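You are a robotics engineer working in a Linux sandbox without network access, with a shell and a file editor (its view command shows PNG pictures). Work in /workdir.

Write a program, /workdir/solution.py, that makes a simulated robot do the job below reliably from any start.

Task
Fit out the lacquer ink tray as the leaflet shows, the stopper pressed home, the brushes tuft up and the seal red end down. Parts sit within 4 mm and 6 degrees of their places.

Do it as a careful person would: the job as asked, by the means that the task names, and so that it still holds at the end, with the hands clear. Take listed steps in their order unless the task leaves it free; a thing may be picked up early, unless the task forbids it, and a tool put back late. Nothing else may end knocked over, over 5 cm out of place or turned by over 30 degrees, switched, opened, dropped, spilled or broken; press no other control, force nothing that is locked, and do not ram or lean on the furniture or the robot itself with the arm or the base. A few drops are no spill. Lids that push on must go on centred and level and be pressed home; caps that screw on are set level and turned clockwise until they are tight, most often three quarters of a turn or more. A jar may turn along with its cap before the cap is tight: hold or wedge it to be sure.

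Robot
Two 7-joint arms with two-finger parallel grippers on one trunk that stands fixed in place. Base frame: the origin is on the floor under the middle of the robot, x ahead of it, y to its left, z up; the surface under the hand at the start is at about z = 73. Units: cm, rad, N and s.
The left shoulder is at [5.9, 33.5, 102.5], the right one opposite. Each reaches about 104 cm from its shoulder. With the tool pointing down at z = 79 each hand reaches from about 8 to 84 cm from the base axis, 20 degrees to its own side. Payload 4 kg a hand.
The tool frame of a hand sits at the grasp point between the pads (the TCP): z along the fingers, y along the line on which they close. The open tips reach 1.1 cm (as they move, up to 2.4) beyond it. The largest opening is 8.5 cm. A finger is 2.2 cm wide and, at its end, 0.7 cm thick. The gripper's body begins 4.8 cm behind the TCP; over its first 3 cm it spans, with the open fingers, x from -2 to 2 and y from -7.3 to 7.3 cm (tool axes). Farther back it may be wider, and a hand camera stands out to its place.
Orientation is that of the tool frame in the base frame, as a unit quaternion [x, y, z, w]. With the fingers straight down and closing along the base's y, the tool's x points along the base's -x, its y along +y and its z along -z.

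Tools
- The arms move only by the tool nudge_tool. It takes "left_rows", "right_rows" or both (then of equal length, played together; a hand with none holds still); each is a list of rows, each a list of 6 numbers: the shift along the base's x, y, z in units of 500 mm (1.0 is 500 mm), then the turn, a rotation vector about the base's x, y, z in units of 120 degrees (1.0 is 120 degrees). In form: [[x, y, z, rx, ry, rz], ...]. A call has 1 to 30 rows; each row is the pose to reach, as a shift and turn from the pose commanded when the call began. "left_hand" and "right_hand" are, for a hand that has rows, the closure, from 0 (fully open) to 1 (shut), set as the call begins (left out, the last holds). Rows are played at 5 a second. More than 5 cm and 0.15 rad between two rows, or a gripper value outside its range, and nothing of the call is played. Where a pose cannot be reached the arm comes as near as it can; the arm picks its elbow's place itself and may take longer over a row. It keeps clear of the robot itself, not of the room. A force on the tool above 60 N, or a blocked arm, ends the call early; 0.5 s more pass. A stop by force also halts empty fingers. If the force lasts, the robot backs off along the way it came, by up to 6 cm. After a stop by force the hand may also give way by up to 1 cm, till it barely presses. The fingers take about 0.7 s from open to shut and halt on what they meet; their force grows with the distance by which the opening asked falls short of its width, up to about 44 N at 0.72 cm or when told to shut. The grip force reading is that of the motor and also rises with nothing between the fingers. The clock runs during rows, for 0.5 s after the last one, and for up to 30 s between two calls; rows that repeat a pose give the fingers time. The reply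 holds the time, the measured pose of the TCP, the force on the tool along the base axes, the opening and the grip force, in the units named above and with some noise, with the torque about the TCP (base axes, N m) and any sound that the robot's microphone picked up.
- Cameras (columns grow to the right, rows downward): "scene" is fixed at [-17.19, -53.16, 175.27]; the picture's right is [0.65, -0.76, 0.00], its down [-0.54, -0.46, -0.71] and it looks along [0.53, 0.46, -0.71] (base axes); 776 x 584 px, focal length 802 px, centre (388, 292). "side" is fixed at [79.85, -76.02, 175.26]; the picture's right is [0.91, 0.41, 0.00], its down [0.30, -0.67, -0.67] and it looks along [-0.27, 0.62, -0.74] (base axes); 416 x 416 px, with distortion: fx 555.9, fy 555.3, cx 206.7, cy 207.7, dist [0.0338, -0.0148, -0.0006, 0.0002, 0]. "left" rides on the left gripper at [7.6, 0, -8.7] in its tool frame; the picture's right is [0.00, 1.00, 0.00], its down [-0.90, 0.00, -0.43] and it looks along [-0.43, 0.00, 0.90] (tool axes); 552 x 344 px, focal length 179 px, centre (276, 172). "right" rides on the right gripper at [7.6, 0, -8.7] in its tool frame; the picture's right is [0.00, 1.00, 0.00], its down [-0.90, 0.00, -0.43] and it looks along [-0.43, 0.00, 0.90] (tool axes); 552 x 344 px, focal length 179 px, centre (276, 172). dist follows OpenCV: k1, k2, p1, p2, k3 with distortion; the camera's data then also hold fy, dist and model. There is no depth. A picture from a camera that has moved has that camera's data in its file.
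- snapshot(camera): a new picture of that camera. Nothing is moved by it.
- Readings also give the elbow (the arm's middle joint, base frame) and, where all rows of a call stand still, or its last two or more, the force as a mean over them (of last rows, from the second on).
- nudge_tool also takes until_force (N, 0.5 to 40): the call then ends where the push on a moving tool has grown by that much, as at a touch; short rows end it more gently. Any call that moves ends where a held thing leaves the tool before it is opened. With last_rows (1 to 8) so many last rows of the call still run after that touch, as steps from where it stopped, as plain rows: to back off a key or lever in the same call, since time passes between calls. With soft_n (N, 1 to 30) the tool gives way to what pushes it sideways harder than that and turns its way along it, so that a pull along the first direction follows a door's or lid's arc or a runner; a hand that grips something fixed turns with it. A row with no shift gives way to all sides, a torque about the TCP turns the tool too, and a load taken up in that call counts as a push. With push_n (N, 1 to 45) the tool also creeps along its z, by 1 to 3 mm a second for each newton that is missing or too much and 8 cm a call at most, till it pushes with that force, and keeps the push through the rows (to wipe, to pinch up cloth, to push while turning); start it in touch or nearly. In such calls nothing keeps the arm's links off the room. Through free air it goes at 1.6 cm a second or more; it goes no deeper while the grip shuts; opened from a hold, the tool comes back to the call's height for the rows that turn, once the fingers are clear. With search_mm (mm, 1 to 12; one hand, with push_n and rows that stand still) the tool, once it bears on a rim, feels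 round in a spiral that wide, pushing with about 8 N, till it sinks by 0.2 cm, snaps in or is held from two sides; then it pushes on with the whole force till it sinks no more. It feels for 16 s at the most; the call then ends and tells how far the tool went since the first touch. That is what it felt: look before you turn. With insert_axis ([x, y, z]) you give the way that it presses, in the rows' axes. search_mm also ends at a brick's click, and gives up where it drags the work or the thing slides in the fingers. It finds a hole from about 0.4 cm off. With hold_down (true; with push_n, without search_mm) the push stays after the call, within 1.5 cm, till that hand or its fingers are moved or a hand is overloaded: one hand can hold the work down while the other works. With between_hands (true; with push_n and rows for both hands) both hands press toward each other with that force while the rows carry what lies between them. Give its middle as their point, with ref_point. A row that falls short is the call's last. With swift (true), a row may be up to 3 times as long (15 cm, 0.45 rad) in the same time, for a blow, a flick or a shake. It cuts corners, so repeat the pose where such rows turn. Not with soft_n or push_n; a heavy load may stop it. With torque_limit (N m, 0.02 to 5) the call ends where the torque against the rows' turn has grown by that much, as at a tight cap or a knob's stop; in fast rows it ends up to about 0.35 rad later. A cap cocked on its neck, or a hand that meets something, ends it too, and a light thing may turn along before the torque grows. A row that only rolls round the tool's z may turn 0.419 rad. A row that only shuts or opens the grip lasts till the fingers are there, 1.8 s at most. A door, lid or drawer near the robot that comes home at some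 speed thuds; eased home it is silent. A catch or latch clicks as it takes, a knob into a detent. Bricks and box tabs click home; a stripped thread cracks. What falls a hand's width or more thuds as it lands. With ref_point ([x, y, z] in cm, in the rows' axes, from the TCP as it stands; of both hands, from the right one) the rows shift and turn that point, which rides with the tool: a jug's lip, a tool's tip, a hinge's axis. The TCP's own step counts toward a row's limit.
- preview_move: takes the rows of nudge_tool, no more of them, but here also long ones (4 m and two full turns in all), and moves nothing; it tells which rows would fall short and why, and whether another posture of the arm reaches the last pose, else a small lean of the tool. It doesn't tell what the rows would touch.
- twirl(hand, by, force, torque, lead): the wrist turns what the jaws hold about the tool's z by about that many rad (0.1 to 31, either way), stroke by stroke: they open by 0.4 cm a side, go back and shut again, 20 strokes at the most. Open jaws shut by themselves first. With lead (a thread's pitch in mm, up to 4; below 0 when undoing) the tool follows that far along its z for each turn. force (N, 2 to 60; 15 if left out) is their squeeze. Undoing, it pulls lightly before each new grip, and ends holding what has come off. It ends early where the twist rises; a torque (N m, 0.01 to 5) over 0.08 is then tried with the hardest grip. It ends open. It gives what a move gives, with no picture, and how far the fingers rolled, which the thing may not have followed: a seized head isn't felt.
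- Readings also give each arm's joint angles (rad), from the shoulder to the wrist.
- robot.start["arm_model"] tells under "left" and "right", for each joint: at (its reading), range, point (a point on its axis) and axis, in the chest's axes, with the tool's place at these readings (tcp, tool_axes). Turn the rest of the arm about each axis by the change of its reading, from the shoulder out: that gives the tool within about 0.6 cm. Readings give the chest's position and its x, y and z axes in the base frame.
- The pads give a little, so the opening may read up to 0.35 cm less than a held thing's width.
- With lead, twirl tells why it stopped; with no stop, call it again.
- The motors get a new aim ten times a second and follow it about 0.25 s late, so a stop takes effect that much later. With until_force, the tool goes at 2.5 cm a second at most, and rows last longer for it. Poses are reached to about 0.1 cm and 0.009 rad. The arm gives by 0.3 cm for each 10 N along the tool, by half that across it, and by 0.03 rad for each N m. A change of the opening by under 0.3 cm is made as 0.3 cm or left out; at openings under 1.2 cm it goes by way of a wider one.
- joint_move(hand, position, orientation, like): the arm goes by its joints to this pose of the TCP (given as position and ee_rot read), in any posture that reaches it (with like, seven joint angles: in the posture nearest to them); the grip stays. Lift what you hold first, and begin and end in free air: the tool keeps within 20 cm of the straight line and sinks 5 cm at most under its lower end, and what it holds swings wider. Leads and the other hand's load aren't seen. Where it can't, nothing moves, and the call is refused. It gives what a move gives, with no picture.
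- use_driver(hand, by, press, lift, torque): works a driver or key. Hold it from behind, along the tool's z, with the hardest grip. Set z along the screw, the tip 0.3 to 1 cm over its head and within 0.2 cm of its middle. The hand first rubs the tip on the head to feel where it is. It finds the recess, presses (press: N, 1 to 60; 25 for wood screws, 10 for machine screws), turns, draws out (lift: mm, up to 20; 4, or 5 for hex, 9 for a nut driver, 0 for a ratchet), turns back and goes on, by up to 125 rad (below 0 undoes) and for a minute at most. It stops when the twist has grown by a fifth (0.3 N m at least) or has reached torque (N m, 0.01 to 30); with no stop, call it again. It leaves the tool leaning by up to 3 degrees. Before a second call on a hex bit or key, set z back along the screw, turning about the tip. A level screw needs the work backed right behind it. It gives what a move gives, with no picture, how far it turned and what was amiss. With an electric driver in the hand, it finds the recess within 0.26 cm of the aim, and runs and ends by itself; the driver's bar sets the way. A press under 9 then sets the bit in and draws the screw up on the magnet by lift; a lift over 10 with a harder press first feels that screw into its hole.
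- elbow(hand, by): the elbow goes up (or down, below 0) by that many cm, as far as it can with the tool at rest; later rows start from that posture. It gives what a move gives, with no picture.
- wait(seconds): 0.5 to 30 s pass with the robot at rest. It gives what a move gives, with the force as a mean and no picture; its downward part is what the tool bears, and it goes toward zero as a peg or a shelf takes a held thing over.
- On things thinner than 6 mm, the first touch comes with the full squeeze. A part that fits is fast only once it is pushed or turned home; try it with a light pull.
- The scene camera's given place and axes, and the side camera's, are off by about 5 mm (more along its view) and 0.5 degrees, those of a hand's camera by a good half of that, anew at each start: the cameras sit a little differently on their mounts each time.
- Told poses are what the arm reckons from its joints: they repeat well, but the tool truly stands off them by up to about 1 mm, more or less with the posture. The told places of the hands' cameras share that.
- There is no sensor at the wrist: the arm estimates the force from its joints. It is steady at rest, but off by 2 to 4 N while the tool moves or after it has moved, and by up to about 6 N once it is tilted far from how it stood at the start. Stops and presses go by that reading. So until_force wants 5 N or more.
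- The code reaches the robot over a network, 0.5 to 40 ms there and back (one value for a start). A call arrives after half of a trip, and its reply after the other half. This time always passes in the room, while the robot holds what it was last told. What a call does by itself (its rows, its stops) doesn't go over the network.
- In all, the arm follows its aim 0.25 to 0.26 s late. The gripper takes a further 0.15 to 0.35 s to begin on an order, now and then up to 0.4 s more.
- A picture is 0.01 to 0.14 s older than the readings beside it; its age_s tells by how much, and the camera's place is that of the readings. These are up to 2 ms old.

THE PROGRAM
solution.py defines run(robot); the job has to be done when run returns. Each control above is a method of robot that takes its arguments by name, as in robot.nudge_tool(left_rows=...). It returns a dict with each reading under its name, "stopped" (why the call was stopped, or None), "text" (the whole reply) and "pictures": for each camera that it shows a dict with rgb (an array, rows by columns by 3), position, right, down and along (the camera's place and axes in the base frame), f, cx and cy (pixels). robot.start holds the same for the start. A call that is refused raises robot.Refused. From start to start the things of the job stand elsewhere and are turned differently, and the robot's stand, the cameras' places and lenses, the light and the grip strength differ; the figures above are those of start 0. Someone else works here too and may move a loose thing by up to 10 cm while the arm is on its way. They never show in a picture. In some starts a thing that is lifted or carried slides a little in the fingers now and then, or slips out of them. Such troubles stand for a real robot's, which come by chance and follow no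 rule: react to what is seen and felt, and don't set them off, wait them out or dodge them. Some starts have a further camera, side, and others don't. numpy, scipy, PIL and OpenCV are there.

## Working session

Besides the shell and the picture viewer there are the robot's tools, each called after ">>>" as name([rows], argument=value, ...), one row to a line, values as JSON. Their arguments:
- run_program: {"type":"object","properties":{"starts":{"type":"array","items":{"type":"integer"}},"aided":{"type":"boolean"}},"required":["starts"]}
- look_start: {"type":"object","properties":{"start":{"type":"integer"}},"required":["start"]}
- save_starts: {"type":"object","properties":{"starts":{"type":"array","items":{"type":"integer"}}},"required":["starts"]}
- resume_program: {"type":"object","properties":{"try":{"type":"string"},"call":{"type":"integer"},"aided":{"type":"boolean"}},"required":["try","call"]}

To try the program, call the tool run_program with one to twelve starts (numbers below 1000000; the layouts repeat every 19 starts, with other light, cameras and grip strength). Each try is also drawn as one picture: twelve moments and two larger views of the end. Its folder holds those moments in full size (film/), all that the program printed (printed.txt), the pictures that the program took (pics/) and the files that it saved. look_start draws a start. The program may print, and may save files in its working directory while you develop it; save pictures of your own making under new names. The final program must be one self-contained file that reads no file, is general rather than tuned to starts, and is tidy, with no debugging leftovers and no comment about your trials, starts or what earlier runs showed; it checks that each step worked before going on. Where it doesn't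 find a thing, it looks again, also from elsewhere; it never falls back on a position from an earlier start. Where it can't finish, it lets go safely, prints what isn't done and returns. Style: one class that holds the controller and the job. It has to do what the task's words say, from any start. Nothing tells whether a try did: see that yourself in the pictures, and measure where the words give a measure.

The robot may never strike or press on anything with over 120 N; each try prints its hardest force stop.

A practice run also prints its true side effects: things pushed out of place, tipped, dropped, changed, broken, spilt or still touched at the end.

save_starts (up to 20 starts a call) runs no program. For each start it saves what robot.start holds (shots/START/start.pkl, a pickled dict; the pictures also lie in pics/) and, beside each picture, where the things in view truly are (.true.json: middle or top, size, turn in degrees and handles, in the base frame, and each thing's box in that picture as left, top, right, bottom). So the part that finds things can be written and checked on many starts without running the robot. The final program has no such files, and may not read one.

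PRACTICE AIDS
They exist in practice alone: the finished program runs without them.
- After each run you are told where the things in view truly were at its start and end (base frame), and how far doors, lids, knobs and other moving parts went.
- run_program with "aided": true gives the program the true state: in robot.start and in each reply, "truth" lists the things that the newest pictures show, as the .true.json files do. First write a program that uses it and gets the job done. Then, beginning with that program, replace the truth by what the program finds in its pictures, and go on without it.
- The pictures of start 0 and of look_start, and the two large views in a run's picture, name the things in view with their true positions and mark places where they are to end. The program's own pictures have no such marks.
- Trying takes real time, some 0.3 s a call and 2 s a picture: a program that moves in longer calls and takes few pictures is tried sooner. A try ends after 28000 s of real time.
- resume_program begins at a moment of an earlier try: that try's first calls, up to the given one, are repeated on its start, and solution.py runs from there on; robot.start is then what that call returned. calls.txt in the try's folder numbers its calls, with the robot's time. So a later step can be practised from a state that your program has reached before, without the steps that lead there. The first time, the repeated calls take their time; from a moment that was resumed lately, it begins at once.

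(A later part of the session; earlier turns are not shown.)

View /workdir/v/a.png

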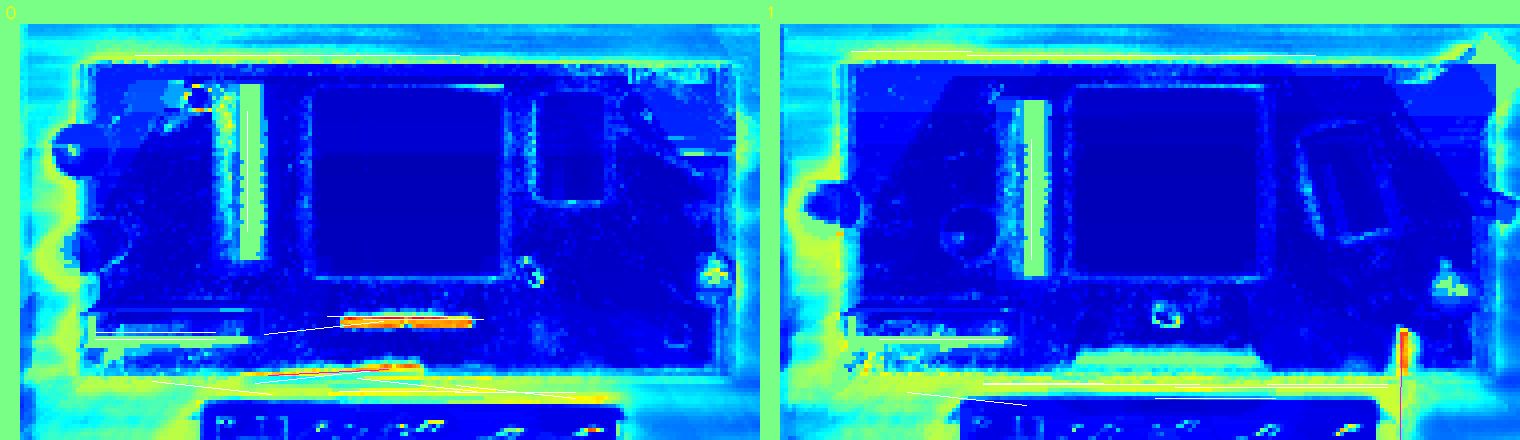

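```bash
cd /workdir && wc -l src/*.py hooks.py mock.py && cat src/a_geometry.py src/b_models.py
```

```text
   286 src/a_geometry.py
   209 src/b_models.py
   135 src/c_vision.py
   280 src/d_finder.py
   116 src/e_planner.py
   691 src/f_job.py
   118 hooks.py
   148 mock.py
  1983 total
"""Fits out the lacquer ink tray as its leaflet shows.

Every part is modelled by convex solids and found by fitting that model to pictures of the hand
cameras. A planner picks a grasp that is clear both where the part lies and where it belongs,
each part is set in by touch, and every step is checked before the next one begins.
Lengths are in cm, angles in degrees unless said otherwise, and a pose is a 4 x 4 matrix.
"""
import functools
import itertools
from types import SimpleNamespace

import cv2
import numpy as np
from scipy.spatial.transform import Rotation


# ---------------------------------------------------------------------------------- geometry

def shift(x=0.0, y=0.0, z=0.0):
    pose = np.eye(4)
    pose[:3, 3] = x, y, z
    return pose


def turn(axis, degrees):
    pose = np.eye(4)
    i, j = {"x": (1, 2), "y": (2, 0), "z": (0, 1)}[axis]
    cos, sin = np.cos(np.radians(degrees)), np.sin(np.radians(degrees))
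    pose[i, i], pose[i, j], pose[j, i], pose[j, j] = cos, -sin, sin, cos
    return pose


def rigid(steps):
    """Poses from six numbers each: a shift and a rotation vector (rad)."""
    steps = np.asarray(steps, float)
    poses = np.zeros(steps.shape[:-1] + (4, 4))
    poses[..., :3, :3] = Rotation.from_rotvec(steps[..., 3:]).as_matrix()
    poses[..., :3, 3] = steps[..., :3]
    poses[..., 3, 3] = 1.0
    return poses


def stepped(pose, steps, about=None):
    """The pose shifted along the base axes and turned about a point, its origin by default."""
    about = pose[:3, 3] if about is None else about
    return shift(*about) @ rigid(steps) @ shift(*-about) @ pose


def difference(start, end):
    """The step that leads from one pose to another."""
    rotation = Rotation.from_matrix(end[:3, :3] @ start[:3, :3].T)
    return np.r_[end[:3, 3] - start[:3, 3], rotation.as_rotvec()]


def flat(pose, height):
    """The level pose at this height that has the same place and bearing."""
    return shift(*pose[:2, 3], height) @ turn("z", np.degrees(np.arctan2(pose[1, 0], pose[0, 0])))


def inverse(pose):
    return np.linalg.inv(pose)


def carry(pose, points):
    """Points taken through one pose, or through each of a stack of poses."""
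    moved = points @ np.swapaxes(pose[..., :3, :3], -1, -2)
    return moved + (pose[:, None, :3, 3] if pose.ndim > 2 and points.ndim > 1 else pose[..., :3, 3])


def unit(vectors):
    return vectors / np.maximum(np.linalg.norm(vectors, axis=-1, keepdims=True), 1e-9)


def angle(one, other):
    return np.degrees(np.arccos(np.clip(unit(one) @ unit(other), -1.0, 1.0)))


def prism(lower, upper, material):
    """The convex solid between two rings of corners, each running counter-clockwise."""
    corners = np.vstack([lower, upper]).astype(float)
    lower, upper = np.split(corners, 2)
    sides = np.cross(np.roll(lower + upper, -1, 0) - lower - upper, upper - lower)
    top = np.cross(lower[1] - lower[0], lower[2] - lower[1])
    normals = unit(np.vstack([sides, top, -top]))
    return SimpleNamespace(corners=corners, normals=normals, material=material,
                           offsets=(corners @ normals.T).max(0))


def box(xs, ys, zs, material):
    ring = [(xs[0], ys[0]), (xs[1], ys[0]), (xs[1], ys[1]), (xs[0], ys[1])]
    return prism([(*p, zs[0]) for p in ring], [(*p, zs[1]) for p in ring], material)


def block(width, length, zs, material, at=(0.0, 0.0)):
    return box(at[0] + np.array([-0.5, 0.5]) * width, at[1] + np.array([-0.5, 0.5]) * length,
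               zs, material)


def drum(radii, zs, material, at=(0.0, 0.0)):
    """An upright cylinder, or with two radii a cone."""
    radii = np.broadcast_to(radii, 2)
    count = 24 if radii.max() > 1.0 else 16
    phase = np.arange(count) * 2 * np.pi / count
    ring = np.c_[np.cos(phase), np.sin(phase), np.zeros(count)] / np.cos(np.pi / count) ** 0.5
    return prism(*(ring * r + (*at, z) for r, z in zip(radii, zs)), material)


def wedge(xs, ring, material):
    """A solid with this outline in y and z."""
    return prism(*([(x, *p) for p in ring] for x in xs), material)


def hoop(inner, outer, zs, material, count=20):
    """A round wall, made of straight pieces."""
    pieces = []
    for a, b in zip(range(count), range(1, count + 1)):
        ring = [r * np.exp(2j * np.pi * k / count) / np.cos(np.pi / count) ** 0.5
                for r, k in ((inner, a), (outer, a), (outer, b), (inner, b))]
        pieces.append(prism(*([(p.real, p.imag, z) for p in ring] for z in zs), material))
    return pieces


def placed(pose, solids):
    result = []
    for solid in solids:
        normals = solid.normals @ pose[:3, :3].T
        result.append(SimpleNamespace(corners=carry(pose, solid.corners), normals=normals,
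                                      offsets=solid.offsets + normals @ pose[:3, 3],
                                      material=solid.material))
    return result


def clearance(points, solids, limit=3.0):
    """How far each point is from the solids, up to a limit; below 0 it is inside one."""
    result = np.full(len(points), float(limit))
    low, high = points.min(0) - limit, points.max(0) + limit
    for solid in solids:
        if (solid.corners.max(0) > low).all() and (solid.corners.min(0) < high).all():
            result = np.minimum(result, (solid.normals @ points.T - solid.offsets[:, None]).max(0))
    return result


def strike(solid, origin, rays):
    """How far along each ray the solid is met (inf for a miss), and on which face."""
    slope = (solid.normals @ rays.T) + 1e-12
    reach = (solid.offsets - solid.normals @ origin)[:, None] / slope
    enter = np.where(slope < 0, reach, -np.inf)
    near, far = enter.max(0), np.where(slope > 0, reach, np.inf).min(0)
    return np.where((near < far) & (near > 0), near, np.inf), enter.argmax(0)


def edge_points(solids, spacing):
    """Points along all edges of the solids, with the direction and the length that each stands for."""
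    rows = []
    for solid in solids:
        lower, upper = np.split(solid.corners, 2)
        for a, b in zip(np.vstack([lower, upper, lower]),
                        np.vstack([np.roll(lower, -1, 0), np.roll(upper, -1, 0), upper])):
            length = np.linalg.norm(b - a)
            if length > 0.04:
                count = int(length / spacing + 0.987)
                for share in (np.arange(count) + 0.5) / count:
                    rows.append([*(a + share * (b - a)), *((b - a) / length), length / count])
    rows = np.array(rows)
    rows = rows[clearance(rows[:, :3], solids) > -0.004]
    return SimpleNamespace(points=rows[:, :3], along=rows[:, 3:6], length=rows[:, 6])


def face_points(solids, spacing):
    """Points spread evenly over the outside of the solids, with their normals and materials."""
    rows = []
    for solid in solids:
        lower, upper = np.split(solid.corners, 2)
        sides = np.stack([lower, np.roll(lower, -1, 0), np.roll(upper, -1, 0), upper], 1)
        for ring, normal in zip([*sides, upper, lower], solid.normals):
            rows += [[*ring[0], *(b - ring[0]), *(c - b), *normal, MATERIALS.index(solid.material)]
                     for b, c in zip(ring[1:], ring[2:])]
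    rows = np.array(rows)
    counts = np.linalg.norm(np.cross(rows[:, 3:6], rows[:, 6:9]), axis=1) / (2 * spacing ** 2)
    numbers = np.arange(int(counts.sum())) + 0.5
    pick = np.searchsorted(counts.cumsum(), numbers)
    rows, out = rows[pick], np.sqrt((counts.cumsum()[pick] - numbers) / counts[pick])[:, None]
    points = rows[:, :3] + out * (rows[:, 3:6] + (numbers * 0.618034 % 1)[:, None] * rows[:, 6:9])
    bare = clearance(points + 0.001 * rows[:, 9:12], solids) > 0
    return SimpleNamespace(points=points[bare], normals=rows[bare, 9:12], materials=rows[bare, 12].astype(int),
                           area=spacing ** 2)


def model_of(solids, spacing):
    corners = np.vstack([solid.corners for solid in solids])
    return SimpleNamespace(solids=solids, corners=corners, middle=(corners.min(0) + corners.max(0)) / 2,
                           size=np.ptp(corners, axis=0), edges=edge_points(solids, spacing),
                           faces=face_points(solids, spacing))


# A relief is a map of the greatest height of the solids over each cell of the working area.
CELL, RELIEF_ORIGIN, RELIEF_SHAPE = 0.1, np.array([10.0, -70.0]), np.array([1000, 1400])


def relief_of(solids, onto=None):
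    relief = np.zeros(RELIEF_SHAPE, np.float32) if onto is None else onto.copy()
    for solid in solids:
        low, high = cells(solid.corners.min(0)), cells(solid.corners.max(0)) + 1
        xs, ys = (RELIEF_ORIGIN[k] + CELL * (np.arange(low[k], high[k], dtype=np.float32) + 0.5) for k in (0, 1))
        top, bottom = np.inf, -np.inf
        for (nx, ny, nz), offset in zip(solid.normals, solid.offsets):
            level = ((offset - nx * xs)[:, None] - ny * ys) / (nz if abs(nz) > 1e-4 else 1e-4)
            top, bottom = (top, np.maximum(bottom, level)) if nz < -1e-4 else (np.minimum(top, level), bottom)
        window = relief[low[0]:high[0], low[1]:high[1]]
        window[:] = np.where(top > bottom, np.maximum(window, top), window)
    return relief


def cells(points):
    return np.clip(((points[..., :2] - RELIEF_ORIGIN) / CELL).astype(int), 0, RELIEF_SHAPE - 1)


def heights(relief, points):
    index = cells(points)
    return relief[index[..., 0], index[..., 1]]


def headroom(relief, points):
    """How far each set of points can sink before it meets the relief."""
    return (points[..., 2] - heights(relief, points)).min(-1)


def widened(relief, margin):
    """The relief with everything grown sideways by the margin, or below 0 shrunk."""
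    width = 2 * round(abs(margin) / CELL) + 1
    return (cv2.dilate if margin > 0 else cv2.erode)(relief, np.ones((width, width), np.uint8))


# ------------------------------------------------------------------------------------ the arms

SIDE = {"left": 1.0, "right": -1.0}
SHOULDER = np.array([6.0, 33.0, 102.48])
UPPER_ARM, FOREARM, WRIST = 42.08, 31.43, 30.95
LINK_OFFSETS = 1.18, -1.29
JOINT_LIMITS = np.array([[-3.05, -2.2, -3.05, 0.035, -3.05, -2.04, -3.05],
                         [3.05, 2.2, 3.05, 2.53, 3.05, 2.04, 3.05]])
SWIVELS = np.radians(np.arange(-10, 61, 10.0))
DOWN = np.diag([-1.0, 1.0, -1.0, 1.0])


def mirrored(hand, pose):
    """The right arm is the mirror image of the left one."""
    mirror = np.diag([1.0, SIDE[hand], 1.0, 1.0])
    return mirror @ pose @ mirror


def postures(hand, tools):
    """For each pose of the tool the most comfortable joint angles, and how awkward even these are."""
    tools = mirrored(hand, tools)[..., None, :3, :]
    up, tool_x, tool_z = np.array([0.0, 0.0, 1.0]), tools[..., 0], tools[..., 2]
    line = aim = tools[..., 3] - WRIST * tool_z - SHOULDER + np.zeros((len(SWIVELS), 1))
    for _ in range(3):
        span = np.linalg.norm(aim, axis=-1, keepdims=True)
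        way = aim / span
        outward = unit(np.cross(up, way))
        bulge = np.cos(SWIVELS)[:, None] * np.cross(way, outward) + np.sin(SWIVELS)[:, None] * outward
        cosine = np.clip((UPPER_ARM ** 2 + span ** 2 - FOREARM ** 2) / (2 * UPPER_ARM * span), -1, 0.9999)
        upper = cosine * way + np.sqrt(1 - cosine ** 2) * bulge
        fore = unit(aim - UPPER_ARM * upper)
        axis2, axis4 = unit(np.cross(up, upper)), unit(np.cross(bulge, way))
        aim = line - LINK_OFFSETS[0] * axis2 - LINK_OFFSETS[1] * axis4
    axis6 = unit(np.cross(fore, tool_z))

    def swing(a, b, axis):
        return np.arctan2((np.cross(a, b) * axis).sum(-1), (a * b).sum(-1))

    joints = np.stack([-np.arctan2(upper[..., 1], upper[..., 0]), np.arccos(upper[..., 2]),
                       swing(axis2, axis4, upper), swing(upper, fore, axis4),
                       swing(axis4, axis6, fore), swing(fore, tool_z, axis6),
                       swing(np.cross(axis6, tool_z), -tool_x, tool_z)], -1)
    room = np.minimum(joints - JOINT_LIMITS[0], JOINT_LIMITS[1] - joints)
    cost = (1.5 * (SWIVELS - 0.35) ** 2 + 6 * (np.maximum(0.45 - room, 0) ** 2).sum(-1)
            + 6 * np.maximum(0.3 - joints[..., 1], 0) ** 2 + 10 * np.maximum(0.6 - joints[..., 5], 0) ** 2
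            + 2 * np.maximum(abs(joints[..., 4]) - 0.9, 0) ** 2)
    cost[(room.min(-1) < 0.1) | (span[..., 0] > UPPER_ARM + FOREARM - 0.7) | (joints[..., 1] < 0.1)] = np.inf
    return np.take_along_axis(joints, cost.argmin(-1)[..., None, None], -2)[..., 0, :], cost.min(-1)


def upright(x, y, z, yaw=0.0, lean=0.0):
    """A pose of the tool that points down, leaning away from its camera's side by the lean."""
    return shift(x, y, z) @ turn("z", yaw) @ turn("y", -lean) @ DOWN


# ------------------------------------------------------------------------------------- models
# The tray's frame has its origin on the board under the tray's middle, x to the right and y away
# from the robot. A part's frame has its origin under the part's middle.

TABLE_HEIGHT, BOARD, FLOOR, WALL = 73.0, 0.9, 0.6, 2.0
SLOT_X, SLOT_Y = -2.4, 2.5
HOLE_DEPTH = 2.8

# How each material looks beside the board: its brightness, redness and yellowness (all logarithmic),
# and the spreads of its brightness, saturation and hue.
COLOURS = {
    "other": (0.0, 0.1, 0.1, 0.9, 0.35, 0.3),
    "board": (0.0, 0.14, 0.19, 0.22, 0.04, 0.016),
    "table": (0.5, 0.09, 0.21, 0.25, 0.06, 0.018),
    "paper": (0.5, 0.01, 0.0, 0.4, 0.08, 0.05),
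    "gripper": (-0.65, 0.01, -0.01, 0.6, 0.07, 0.08),
    "lacquer": (-1.0, 0.11, 0.01, 0.45, 0.16, 0.08),
    "red lacquer": (-0.46, 0.87, 0.09, 0.3, 0.2, 0.05),
    "beech": (0.0, 0.26, 0.39, 0.28, 0.06, 0.02),
    "paulownia": (0.18, 0.1, 0.215, 0.36, 0.06, 0.022),
    "stone": (-0.45, 0.14, -0.09, 0.45, 0.04, 0.055),
    "wood": (0.1, 0.25, 0.36, 0.5, 0.075, 0.022),
    "white": (0.38, 0.001, 0.015, 0.42, 0.05, 0.05),
    "paste": (-0.59, 1.0, 0.04, 0.25, 0.12, 0.05),
    "cobalt": (-0.25, -0.22, -0.45, 0.25, 0.13, 0.05),
    "copper": (-0.11, 0.49, 0.38, 0.42, 0.15, 0.045),
    "hole": (-1.6, 0.3, 0.15, 0.35, 0.17, 0.12),
    "brass": (-0.18, 0.22, 0.72, 0.45, 0.22, 0.05),
    "vermilion": (-0.25, 0.84, 0.25, 0.35, 0.2, 0.11),
    "walnut": (-0.45, 0.25, 0.19, 0.38, 0.11, 0.04),
    "ebony": (-0.75, 0.19, 0.23, 0.42, 0.14, 0.05),
    "horn": (-0.85, 0.1, 0.1, 0.45, 0.1, 0.05),
    "jade": (0.05, -0.21, 0.24, 0.28, 0.05, 0.055),
    "bamboo": (0.05, 0.2, 0.47, 0.25, 0.06, 0.022),
}
MATERIALS = list(COLOURS)
# Backgrounds that can pass for a material when they are in shadow or mirror the room.
LOOK_ALIKES = {"paulownia": ["table"], "ebony": ["board", "lacquer", "walnut"], "horn": ["board", "lacquer", "walnut"]}
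BOARD_COLOUR = -1.15, 0.26, 0.25
RACK_BASE = block(17.0, 3.0, (0.0, 0.4), "beech", (23.0, 14.0))
# The strokes of the two gold characters on the ink stick, each from one x and y to another.
INSCRIPTION = [(0.03, 1.8, 0.03, 0.4), (-0.45, 1.5, 0.57, 1.5), (-0.65, 1.08, 0.7, 1.08), (-0.38, 1.72, -0.6, 1.33),
               (-0.05, 0.98, -0.63, 0.5), (0.1, 0.98, 0.68, 0.5), (0.03, -0.62, 0.03, -1.9), (-0.48, -0.62, -0.48, -1.0),
               (0.52, -0.62, 0.52, -1.0), (-0.48, -0.62, 0.52, -0.62), (-0.48, -0.98, 0.52, -0.98),
               (-0.52, -1.15, 0.55, -1.15), (-0.65, -1.33, 0.68, -1.33), (-0.6, -1.53, 0.63, -1.53),
               (-0.52, -1.72, 0.55, -1.72), (-0.65, -1.92, 0.68, -1.92)]
CLUTTER = box((-80.0, -40.0), (-16.0, 44.0), (0.0, 7.0), "other")


def tray_solids():
    """The floor, the walls, and the linings that have the slots for the dividers."""
    height, slot = (FLOOR, WALL - 0.05), 0.35
    solids = [box((-9.3, 9.3), (-9.5, 9.5), (0.0, FLOOR), "lacquer"),
              box((-8.6, 8.6), (-8.8, 8.8), (0.1, FLOOR + 0.002), "red lacquer")]
    solids += [box(xs, (-9.5, 9.5), height, "lacquer") for xs in ((-9.3, -8.9), (8.5, 9.3))]
    solids += [box((-9.3, 9.3), ys, height, "lacquer") for ys in ((-9.5, -9.1), (9.1, 9.5))]
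    solids.append(box((4.1, 4.5), (-8.7, 8.7), height, "lacquer"))
    for ys in ((-9.2, -8.7), (8.7, 9.2)):
        solids += [box(xs, ys, height, "lacquer") for xs in ((-8.5, SLOT_X - slot), (SLOT_X + slot, 8.5))]
    for xs in ((-9.0, -8.5), (3.7, 4.2)):
        solids += [box(xs, ys, height, "lacquer") for ys in ((-9.2, SLOT_Y - slot), (SLOT_Y + slot, 9.2))]
    return solids


def fixture_solids():
    """The board's rack, cleats and stopper block."""
    solids = [block(17.0, 3.0, (0.0, 3.2), "beech", (23.0, 14.0)),
              block(1.8, 1.8, (0.0, 1.2), "beech", (-27.6, 15.0))]
    solids += [block(4.0, 0.6, (0.0, 0.8), "beech", (-17.0, y)) for y in (8.5, 13.5)]
    solids += [block(2.4, 0.4, (0.0, 0.5), "beech", (x * reach, y + side))
               for y, reach in ((14.0, 4.5), (18.0, 7.1)) for x in (-1, 1) for side in (-0.55, 0.55)]
    return solids


def ground_solids():
    """The board, the table, and the room that the leaflet takes."""
    return [box((-33.0, 33.0), (-12.0, 20.0), (-BOARD, 0.0), "board"),
            box((-80.0, 39.0), (-16.0, 44.0), (-4.0, -BOARD), "table"),
            wedge((-21.0, 21.0), [(22.1, -BOARD), (41.5, -BOARD), (38.0, 25.6), (37.2, 25.6)], "paper")]


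def gripper_solids(gap):
    """The gripper and the wrist in the tool's frame; the two pads come first."""
    tip, half = fingertip(gap), gap / 2
    outline = [(-1.1, tip - 3.75), (1.1, tip - 3.75), (1.1, tip - 0.4), (0.7, tip), (-0.7, tip), (-1.1, tip - 0.4)]
    knuckle = (5.9 + 0.16 * gap, -5.8 - 0.3 * gap)
    finger = [prism(*([(x, y, z) for x, z in outline] for y in (half + 0.7, half)), "gripper"),
              box((-0.8, 0.8), (half + 0.7, half + 1.3), (tip - 4.2, tip - 0.6), "gripper"),
              wedge((-1.4, 1.4), [(half + 0.1, tip - 4.9), (half + 3.0, tip - 4.9), (half + 2.9, tip - 3.7),
                                  (half + 1.2, tip - 2.9), (half + 0.1, tip - 3.7)], "gripper"),
              wedge((-1.95, 1.95), [(0.6, -9.0), (knuckle[0], knuckle[1] - 1.0), (knuckle[0], knuckle[1] + 0.5),
                                    (half + 2.9, tip - 4.2), (half + 0.1, tip - 3.9), (0.6, -5.5)], "gripper")]
    pairs = zip(finger, placed(turn("z", 180), finger))
    return [solid for pair in pairs for solid in pair] + [
        prism([(-3.1, -4.2, -9.5), (3.1, -4.2, -9.5), (3.1, 4.2, -9.5), (-3.1, 4.2, -9.5)],
              [(-2.0, -3.2, -4.8), (2.0, -3.2, -4.8), (2.0, 3.2, -4.8), (-2.0, 3.2, -4.8)], "gripper"),
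        drum(3.9, (-24.0, -9.5), "gripper"), drum(5.2, (-37.0, -24.0), "gripper"),
        box((3.7, 9.5), (-1.3, 1.3), (-11.8, -7.7), "gripper"),
        box((3.0, 7.4), (-4.6, 4.6), (-16.0, -13.5), "gripper"),
        box((-5.6, -3.1), (-1.5, 1.5), (-11.3, -7.8), "gripper")]


def fingertip(gap):
    """How far the fingers reach beyond the tool's point at this opening."""
    return np.sqrt(5.71 ** 2 - (gap / 2 - 0.49) ** 2) - 3.2


def pinch(width, xs, zs, frame=np.eye(4), span=(-30.0, 30.0)):
    """Two sides of a part that the pads can take, closing along the frame's y.

    They bear on the rectangle of xs and zs, and must themselves stay within the span of z.
    """
    return SimpleNamespace(width=width, xs=xs, zs=zs, frame=frame, span=span)


def mark(strokes, blur, reach, height, colour):
    """A pattern of strokes on a part's top, which shows as a change toward this colour."""
    axes = [np.linspace(-half, half, 2 * round(1.5 * half / blur) + 1) for half in reach]
    points = np.stack(np.meshgrid(*axes, [height]), -1)[:, :, 0]
    ink = np.vstack([np.linspace(stroke[:2], stroke[2:], 30) for stroke in strokes])
    distances = np.linalg.norm(points[..., None, :2] - ink, axis=-1).min(-1)
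    return SimpleNamespace(points=points, pattern=np.exp(-(distances / blur) ** 2 / 2), colour=np.array(colour))


def kit():
    """The tray and its parts, in the order in which they are looked for.

    A part has its seat in the frame of its host, goes in by its depth, and is the same after 1 / turns of
    a full turn. It can lie in any of its attitudes, the usual one first. It is easily taken for its twins;
    its mark or detail tells them apart, and is seen best from its aspects. The fingers should take it near
    its balance point, the more so the heavier it is.
    """
    def part(solids, host, seat, depth, turns, pinches, attitudes=(), twins=(), aspects=((0, 0, 1), (0, 0, -1)),
             marked=None, detail=None, heft=0.15, balance=None, spacing=0.3):
        model = model_of(solids, spacing)
        centre = model.middle if balance is None else np.array([0.0, 0.0, balance])
        return SimpleNamespace(
            **vars(model), host=host, seat=seat, depth=depth, pinches=pinches, heft=heft, balance=centre,
            symmetries=np.array([turn("z", 360 * k / turns) for k in range(turns)]), attitudes=attitudes or [erect],
            twins=[shift(*centre) @ twin @ shift(*-centre) for twin in twins], aspects=unit(np.array(aspects, float)),
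            mark=marked, detail=model_of(detail, 0.12) if detail else model)

    def divider(length, notch_at, bridge, seat, turns):
        solids = [box((-length / 2, notch_at - 0.36), (-0.29, 0.29), (0.0, 1.4), "paulownia"),
                  box((notch_at + 0.36, length / 2), (-0.29, 0.29), (0.0, 1.4), "paulownia"),
                  block(0.74, 0.58, bridge, "paulownia", (notch_at, 0.0))]
        return part(solids, "tray", seat, 1.4, turns, [pinch(0.6, (-length / 2, length / 2), (0.0, 1.4))],
                    [erect, turn("x", 90)], flips[1:2] if turns == 2 else flips, around[::2], heft=0.3)

    def dish(floor, inner, zs, material, seat_x, turns, **more):
        walls = [box(xs, (-5.28, 5.28), zs, material) for xs in ((-2.77, -inner[0]), (inner[0], 2.77))]
        walls += [box((-inner[0], inner[0]), ys, zs, material) for ys in ((-5.28, -inner[1]), (inner[1], 5.28))]
        return part([floor, *walls], "tray", shift(seat_x, -3.25, FLOOR), 1.4, turns,
                    [pinch(5.58, (-5.28, 5.28), (0.0, zs[1]), across)], spacing=0.4, **more)

    def brush(radius, ferrule, belly, length, material, seat_y):
        solids = [drum(radius, (0.0, ferrule), material), drum(radius, (ferrule, ferrule + 1.5), "horn"),
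                  drum(radius, (ferrule + 1.5, belly), "white"), drum((radius, 0.08), (belly, length), "white")]
        return part(solids, "stand", shift(0, seat_y, 3.6 - HOLE_DEPTH), HOLE_DEPTH, 24,
                    [pinch(2 * radius, (0.0, 0.0), (0.0, ferrule), span=(0.0, ferrule))], [erect, turn("y", 90)],
                    aspects=around, balance=6.0, spacing=0.45)

    erect, across, flips = np.eye(4), turn("z", 90), [turn(axis, 180) for axis in "zxy"]
    around = [(0, 1, 0), (1, 0, 0), (0, -1, 0), (-1, 0, 0)]
    basin = wedge((-2.2, 2.2), [(-4.7, 0.0), (4.7, 0.0), (4.7, 1.3), (1.7, 2.2), (-4.7, 2.2)], "stone")
    well = mark([(-2, 3.2, -2, 4.4), (-2, 4.4, 2, 4.4), (2, 4.4, 2, 3.2)], 0.6, (1.9, 4.3), 2.2, (-1, 0, 0))
    inscription = mark(INSCRIPTION, 0.08, (0.9, 2.3), 1.49, (1, -0.33, 0.33))
    spout = placed(shift(1.66, 0.0, 2.22) @ turn("y", 40), [drum((0.22, 0.17), (0.0, 1.38), "copper")])
    holes = [block(1.7, 1.7, (3.59, 3.603), "hole", (0.0, -6.3))]
    holes += [drum(radius, (3.59, 3.603), "hole", (0.0, y)) for radius, y in ((0.63, 6.3), (0.53, 2.1), (0.43, -2.1))]
    return {
        "tray": part(tray_solids(), None, None, 0.0, 1, [], spacing=0.7),
        "stand": part([block(3.76, 17.0, (0.0, 3.6), "walnut"), *holes], "tray", shift(6.5, 0, FLOOR), 1.4, 1,
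                      [pinch(3.8, (-8.5, 8.5), (0.0, 3.6), across)], twins=flips[:1], heft=0.5, spacing=0.4),
        "inkstone": dish(basin, (2.2, 4.7), (0.0, 2.48), "stone", 0.8, 1, twins=flips[:1], marked=well, heft=1.2),
        "rest": dish(block(5.54, 10.56, (0.0, 1.9), "wood"), (1.25, 4.37), (1.9, 2.38), "wood", -5.6, 2, heft=0.5),
        "pot": part([drum(2.6, (0.1, 1.4), "white"), drum(2.3, (0.0, 0.1), "white"), drum(2.1, (1.3, 1.403), "paste"),
                     *hoop(2.1, 2.6, (1.4, 2.47), "white")], "tray", shift(-5.6, 5.75, FLOOR), 1.4, 24,
                    [pinch(5.2, (0.0, 0.0), (0.1, 2.47))], heft=0.5),
        "lid": part([drum((1.9, 2.05), (0.0, 0.5), "white"), drum(2.6, (0.5, 0.8), "cobalt"),
                     drum((2.6, 0.73), (0.8, 1.28), "cobalt"), drum(0.73, (1.28, 2.5), "white")],
                    "pot", shift(z=1.97), 0.5, 24, [pinch(1.48, (0.0, 0.0), (1.3, 2.5), span=(1.35, 30.0))], heft=0.5),
        "dropper": part([drum(2.5, (0.0, 2.15), "copper"), drum((2.45, 0.8), (2.15, 2.5), "copper"),
                         drum(0.8, (2.5, 3.5), "copper"), drum(0.4, (3.49, 3.503), "hole"), *spout],
                        "tray", shift(0.8, 5.75, FLOOR), 1.4, 1,
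                        [pinch(1.6, (0.0, 0.0), (2.5, 3.5), turn("z", yaw), (2.6, 30.0)) for yaw in (0, -30, 30)],
                        twins=[turn("z", yaw) for yaw in range(2, 360, 2)], aspects=[(-1, 0, 2)], detail=spout,
                        heft=0.5, balance=2.0, spacing=0.25),
        "seal": part([block(1.58, 1.58, (0.003, 6.2), "jade"), block(1.5, 1.5, (0.0, 0.03), "paste")],
                     "stand", shift(0, -6.3, 3.6 - HOLE_DEPTH), HOLE_DEPTH, 4, [pinch(1.6, (-0.8, 0.8), (0.0, 6.2))],
                     [erect, turn("y", 90)], flips[1:2], spacing=0.25),
        "ink stick": part([block(2.18, 8.38, (0.0, 1.49), "vermilion")], "rest", shift(z=1.9), 0.5, 1,
                          [pinch(2.2, (-4.19, 4.19), (0.0, 1.49), across),
                           pinch(1.5, (-4.19, 4.19), (-1.09, 1.09), shift(z=0.745) @ across @ turn("x", 90))],
                          [erect, turn("y", 90), turn("x", 90)], flips, [(0, 0, 1)], inscription, heft=0.3),
        "bamboo brush": brush(0.6, 13.5, 16.7, 19.1, "bamboo", 6.3),
        "black brush": brush(0.5, 12.4, 14.9, 17.4, "ebony", 2.1),
        "red brush": brush(0.4, 11.45, 13.85, 15.7, "vermilion", -2.1),
        "long divider": divider(17.98, SLOT_Y, (0.7, 1.4), shift(SLOT_X, 0, FLOOR) @ turn("z", 90), 1),
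        "short divider": divider(12.78, 0.0, (0.0, 0.7), shift(SLOT_X, SLOT_Y, FLOOR), 2),
        "stopper": part([drum((0.28, 0.35), (0.0, 0.12), "brass"), drum(0.35, (0.12, 0.8), "brass"),
                         drum(0.75, (0.8, 1.02), "brass"), drum((0.38, 0.65), (1.02, 1.55), "brass"),
                         drum(0.65, (1.55, 2.38), "brass")], "dropper", shift(z=2.7), 0.8, 24,
                        [pinch(1.3, (0.0, 0.0), (1.55, 2.3), span=(1.05, 30.0)),
                         pinch(2.38, (0.0, 0.0), (0.0, 0.0), shift(z=1.19) @ turn("x", 90))],
                        [turn("y", -94), erect], aspects=around, balance=1.7, spacing=0.14),
    }
```

```bash
cd /workdir && cat src/c_vision.py
```

```text
# ------------------------------------------------------------------------------------- seeing

DARK, EDGE_NOISE, EDGE_CONTRAST = 0.12, 0.06, 0.07


def view_of(picture):
    """A picture with its camera, its colours and the strength of its edges in each direction."""
    pose = shift(*picture["position"])
    pose[:3, :3] = Rotation.from_matrix(np.array([picture[key] for key in ("right", "down", "along")]).T).as_matrix()
    image = cv2.GaussianBlur(np.float32(picture["rgb"]) / 255, (0, 0), 0.6)
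    colours = cv2.transform(np.log(cv2.GaussianBlur(image, (0, 0), 0.6) + 0.04),
                            np.array([[1 / 3, 1 / 3, 1 / 3], [1, -1, 0], [0, 1, -1]]))
    x, y = (cv2.Sobel(np.log(image + DARK), -1, k, 1 - k) / 8 for k in (1, 0))
    return SimpleNamespace(pose=pose, focal=picture["f"], shape=image.shape[:2],
                           centre=np.array([picture["cx"], picture["cy"]]) - 0.5, image=image, colours=colours,
                           tensor=np.dstack([(x * x).sum(2), (y * y).sum(2), (x * y).sum(2)]), features=None, layers={})


def project(view, points, pose=np.eye(4)):
    """The pixels of these points, and their depths."""
    local = carry(np.float32(inverse(view.pose) @ pose), np.float32(points))
    depth = np.maximum(local[..., 2], 0.05)
    return view.centre + view.focal * local[..., :2] / depth[..., None], depth


def render(view, solids):
    """The depth and the material that the view would show, at half its resolution."""
    size = np.array(view.shape[::-1]) // 2
    depth, material = np.full(size[::-1], 999.0, np.float32), np.zeros(size[::-1], np.uint8)
    for solid in solids:
        pixels, depths = project(view, solid.corners)
        low = np.clip(np.floor(pixels.min(0) / 2), 0, size).astype(int)
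        high = np.clip(np.ceil(pixels.max(0) / 2) + 1, 0, size).astype(int)
        if depths.max() < 0.1 or (high <= low).any():
            continue
        window = np.s_[low[1]:high[1], low[0]:high[0]]
        rows, columns = 2 * np.mgrid[window] + 0.5
        rays = np.stack([columns - view.centre[0], rows - view.centre[1], np.full(rows.shape, view.focal)], -1)
        reach = strike(solid, view.pose[:3, 3], rays.reshape(-1, 3) @ view.pose[:3, :3].T / view.focal)[0]
        nearer = reach.reshape(rows.shape) < depth[window]
        depth[window][nearer] = reach[nearer.ravel()]
        material[window][nearer] = MATERIALS.index(solid.material)
    return depth, material


def sample(image, pixels, blend=cv2.INTER_LINEAR):
    """The picture's values between its pixels."""
    flat = pixels.reshape(-1, pixels.shape[-2], 2).astype(np.float32)
    values = cv2.remap(image, flat, None, blend, borderMode=cv2.BORDER_REPLICATE)
    return values.reshape(pixels.shape[:-1] + image.shape[2:])


def outline(model, pose, eye):
    """Which of the model's edge points show from this place as a border, a fold or a change of colour."""
    eye = carry(inverse(pose), eye)
    points = model.edges.points
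    rays = points - eye
    distance = np.linalg.norm(rays, axis=1)
    across = unit(np.cross(rays, model.edges.along))
    rays = unit(np.vstack([rays, rays + 0.012 * across, rays - 0.012 * across]))
    reach, normal, material = np.full(len(rays), 1e3), np.zeros_like(rays), np.zeros(len(rays), int)
    for solid in model.solids:
        met, face = strike(solid, eye, rays)
        nearer = met < reach
        reach[nearer], normal[nearer] = met[nearer], solid.normals[face[nearer]]
        material[nearer] = MATERIALS.index(solid.material)
    reach, normal, material = (np.split(values, 3) for values in (reach, normal, material))
    border = (np.maximum(*reach[1:]) > distance + 0.4) & (abs(reach[1] - reach[2]) > 0.4)
    return (reach[0] > distance - 0.05) & (border | (material[1] != material[2]) | ((normal[1] * normal[2]).sum(1) < 0.8) & (reach[1] < 1e3))


def unhidden(cover, pixels, depths):
    """Whether the points lie in the picture and before all else that it shows."""
    return depths < sample(cover, pixels / 2 - 0.25, cv2.INTER_NEAREST)


def edge_terms(sight, model, pose, reach):
    """Looks across each edge of the model for the edge in the picture.

    Returns rows of: the edge point, how its pixel moves with it, the way to the edge found and its weight.
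    """
    view = sight.view
    shown = outline(model, pose, view.pose[:3, 3])
    points, along = carry(pose, model.edges.points[shown]), model.edges.along[shown] @ pose[:3, :3].T
    pixels, depths = project(view, points)
    free = unhidden(sight.cover, pixels, depths)
    if not free.any():
        return np.zeros((0, 8))
    points, pixels, depths = points[free], pixels[free], depths[free]
    run = (project(view, points + 0.01 * along[free])[0] - pixels) * 100 * model.edges.length[shown][free, None]
    tangent = unit(run)
    normal = tangent[:, ::-1] * (1, -1)
    offsets = np.arange(-reach - 1, reach + 1.1, 0.5)
    lines = pixels[:, None] + offsets[:, None] * normal[:, None]
    profile = sum(sample(view.image, lines + side * tangent[:, None]) for side in (-1, 0, 1)) / 3
    slope = np.linalg.norm(profile[:, 2:] - profile[:, :-2], axis=2)
    before, here, after = slope[:, :-2], slope[:, 1:-1], slope[:, 2:]
    contrast = here / (profile[:, 2:-2].mean(2) + DARK) * (here >= before) * (here > after)
    pick = np.arange(len(points)), (np.sqrt(contrast) * np.exp(-(offsets[2:-2] / reach) ** 2)).argmax(1)
    way = offsets[2:-2][pick[1]] + 0.25 * (after - before)[pick] / np.maximum((2 * here - before - after)[pick], 1e-6)
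    weight = contrast[pick] ** 2 / (contrast[pick] ** 2 + EDGE_NOISE ** 2) * np.minimum(np.linalg.norm(run, axis=1) / 3, 1.0)
    lean = ((pixels - view.centre) * normal).sum(1, keepdims=True) / view.focal
    gradient = np.c_[normal, -lean] @ view.pose[:3, :3].T * (view.focal / depths[:, None])
    return np.c_[points, gradient, np.clip(way, -reach, reach), weight]


def robust_step(matrix, offsets, weights, stiffness, strain, scale):
    """The step that explains the offsets, outliers aside, against springs to the expected pose."""
    step = np.zeros(matrix.shape[1])
    for _ in range(4):
        weight = weights / (1 + ((offsets - matrix @ step) / scale) ** 2) ** 2
        information = matrix.T @ (matrix * weight[:, None]) + stiffness
        step = np.linalg.solve(information, matrix.T @ (weight * offsets) - stiffness @ strain)
    return step


def springs(spread, axes=np.eye(3)):
    """The stiffness for a pose known to within these spreads (cm and degrees) along these axes."""
    frame = np.kron(np.eye(2), axes)
    return frame @ np.diag((np.asarray(spread, float) * np.repeat([1.0, np.pi / 180], 3)) ** -2) @ frame.T


def align(sights, model, pose, stiffness, reaches=(4, 3, 2, 2), expected=None, about=None):
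    """The pose at which the model's edges lie on those of the pictures."""
    expected = pose if expected is None else expected
    middle = shift(*(model.middle if about is None else about))
    for reach in reaches:
        terms = np.vstack([edge_terms(sight, model, pose, reach) for sight in sights])
        centre = (pose @ middle)[:3, 3]
        strain = difference(expected @ middle, pose @ middle)
        levers = np.c_[terms[:, 3:6], np.cross(terms[:, :3] - centre, terms[:, 3:6])]
        pose = stepped(pose, robust_step(levers, terms[:, 6], terms[:, 7], stiffness, strain, reach / 2), centre)
    return pose
```

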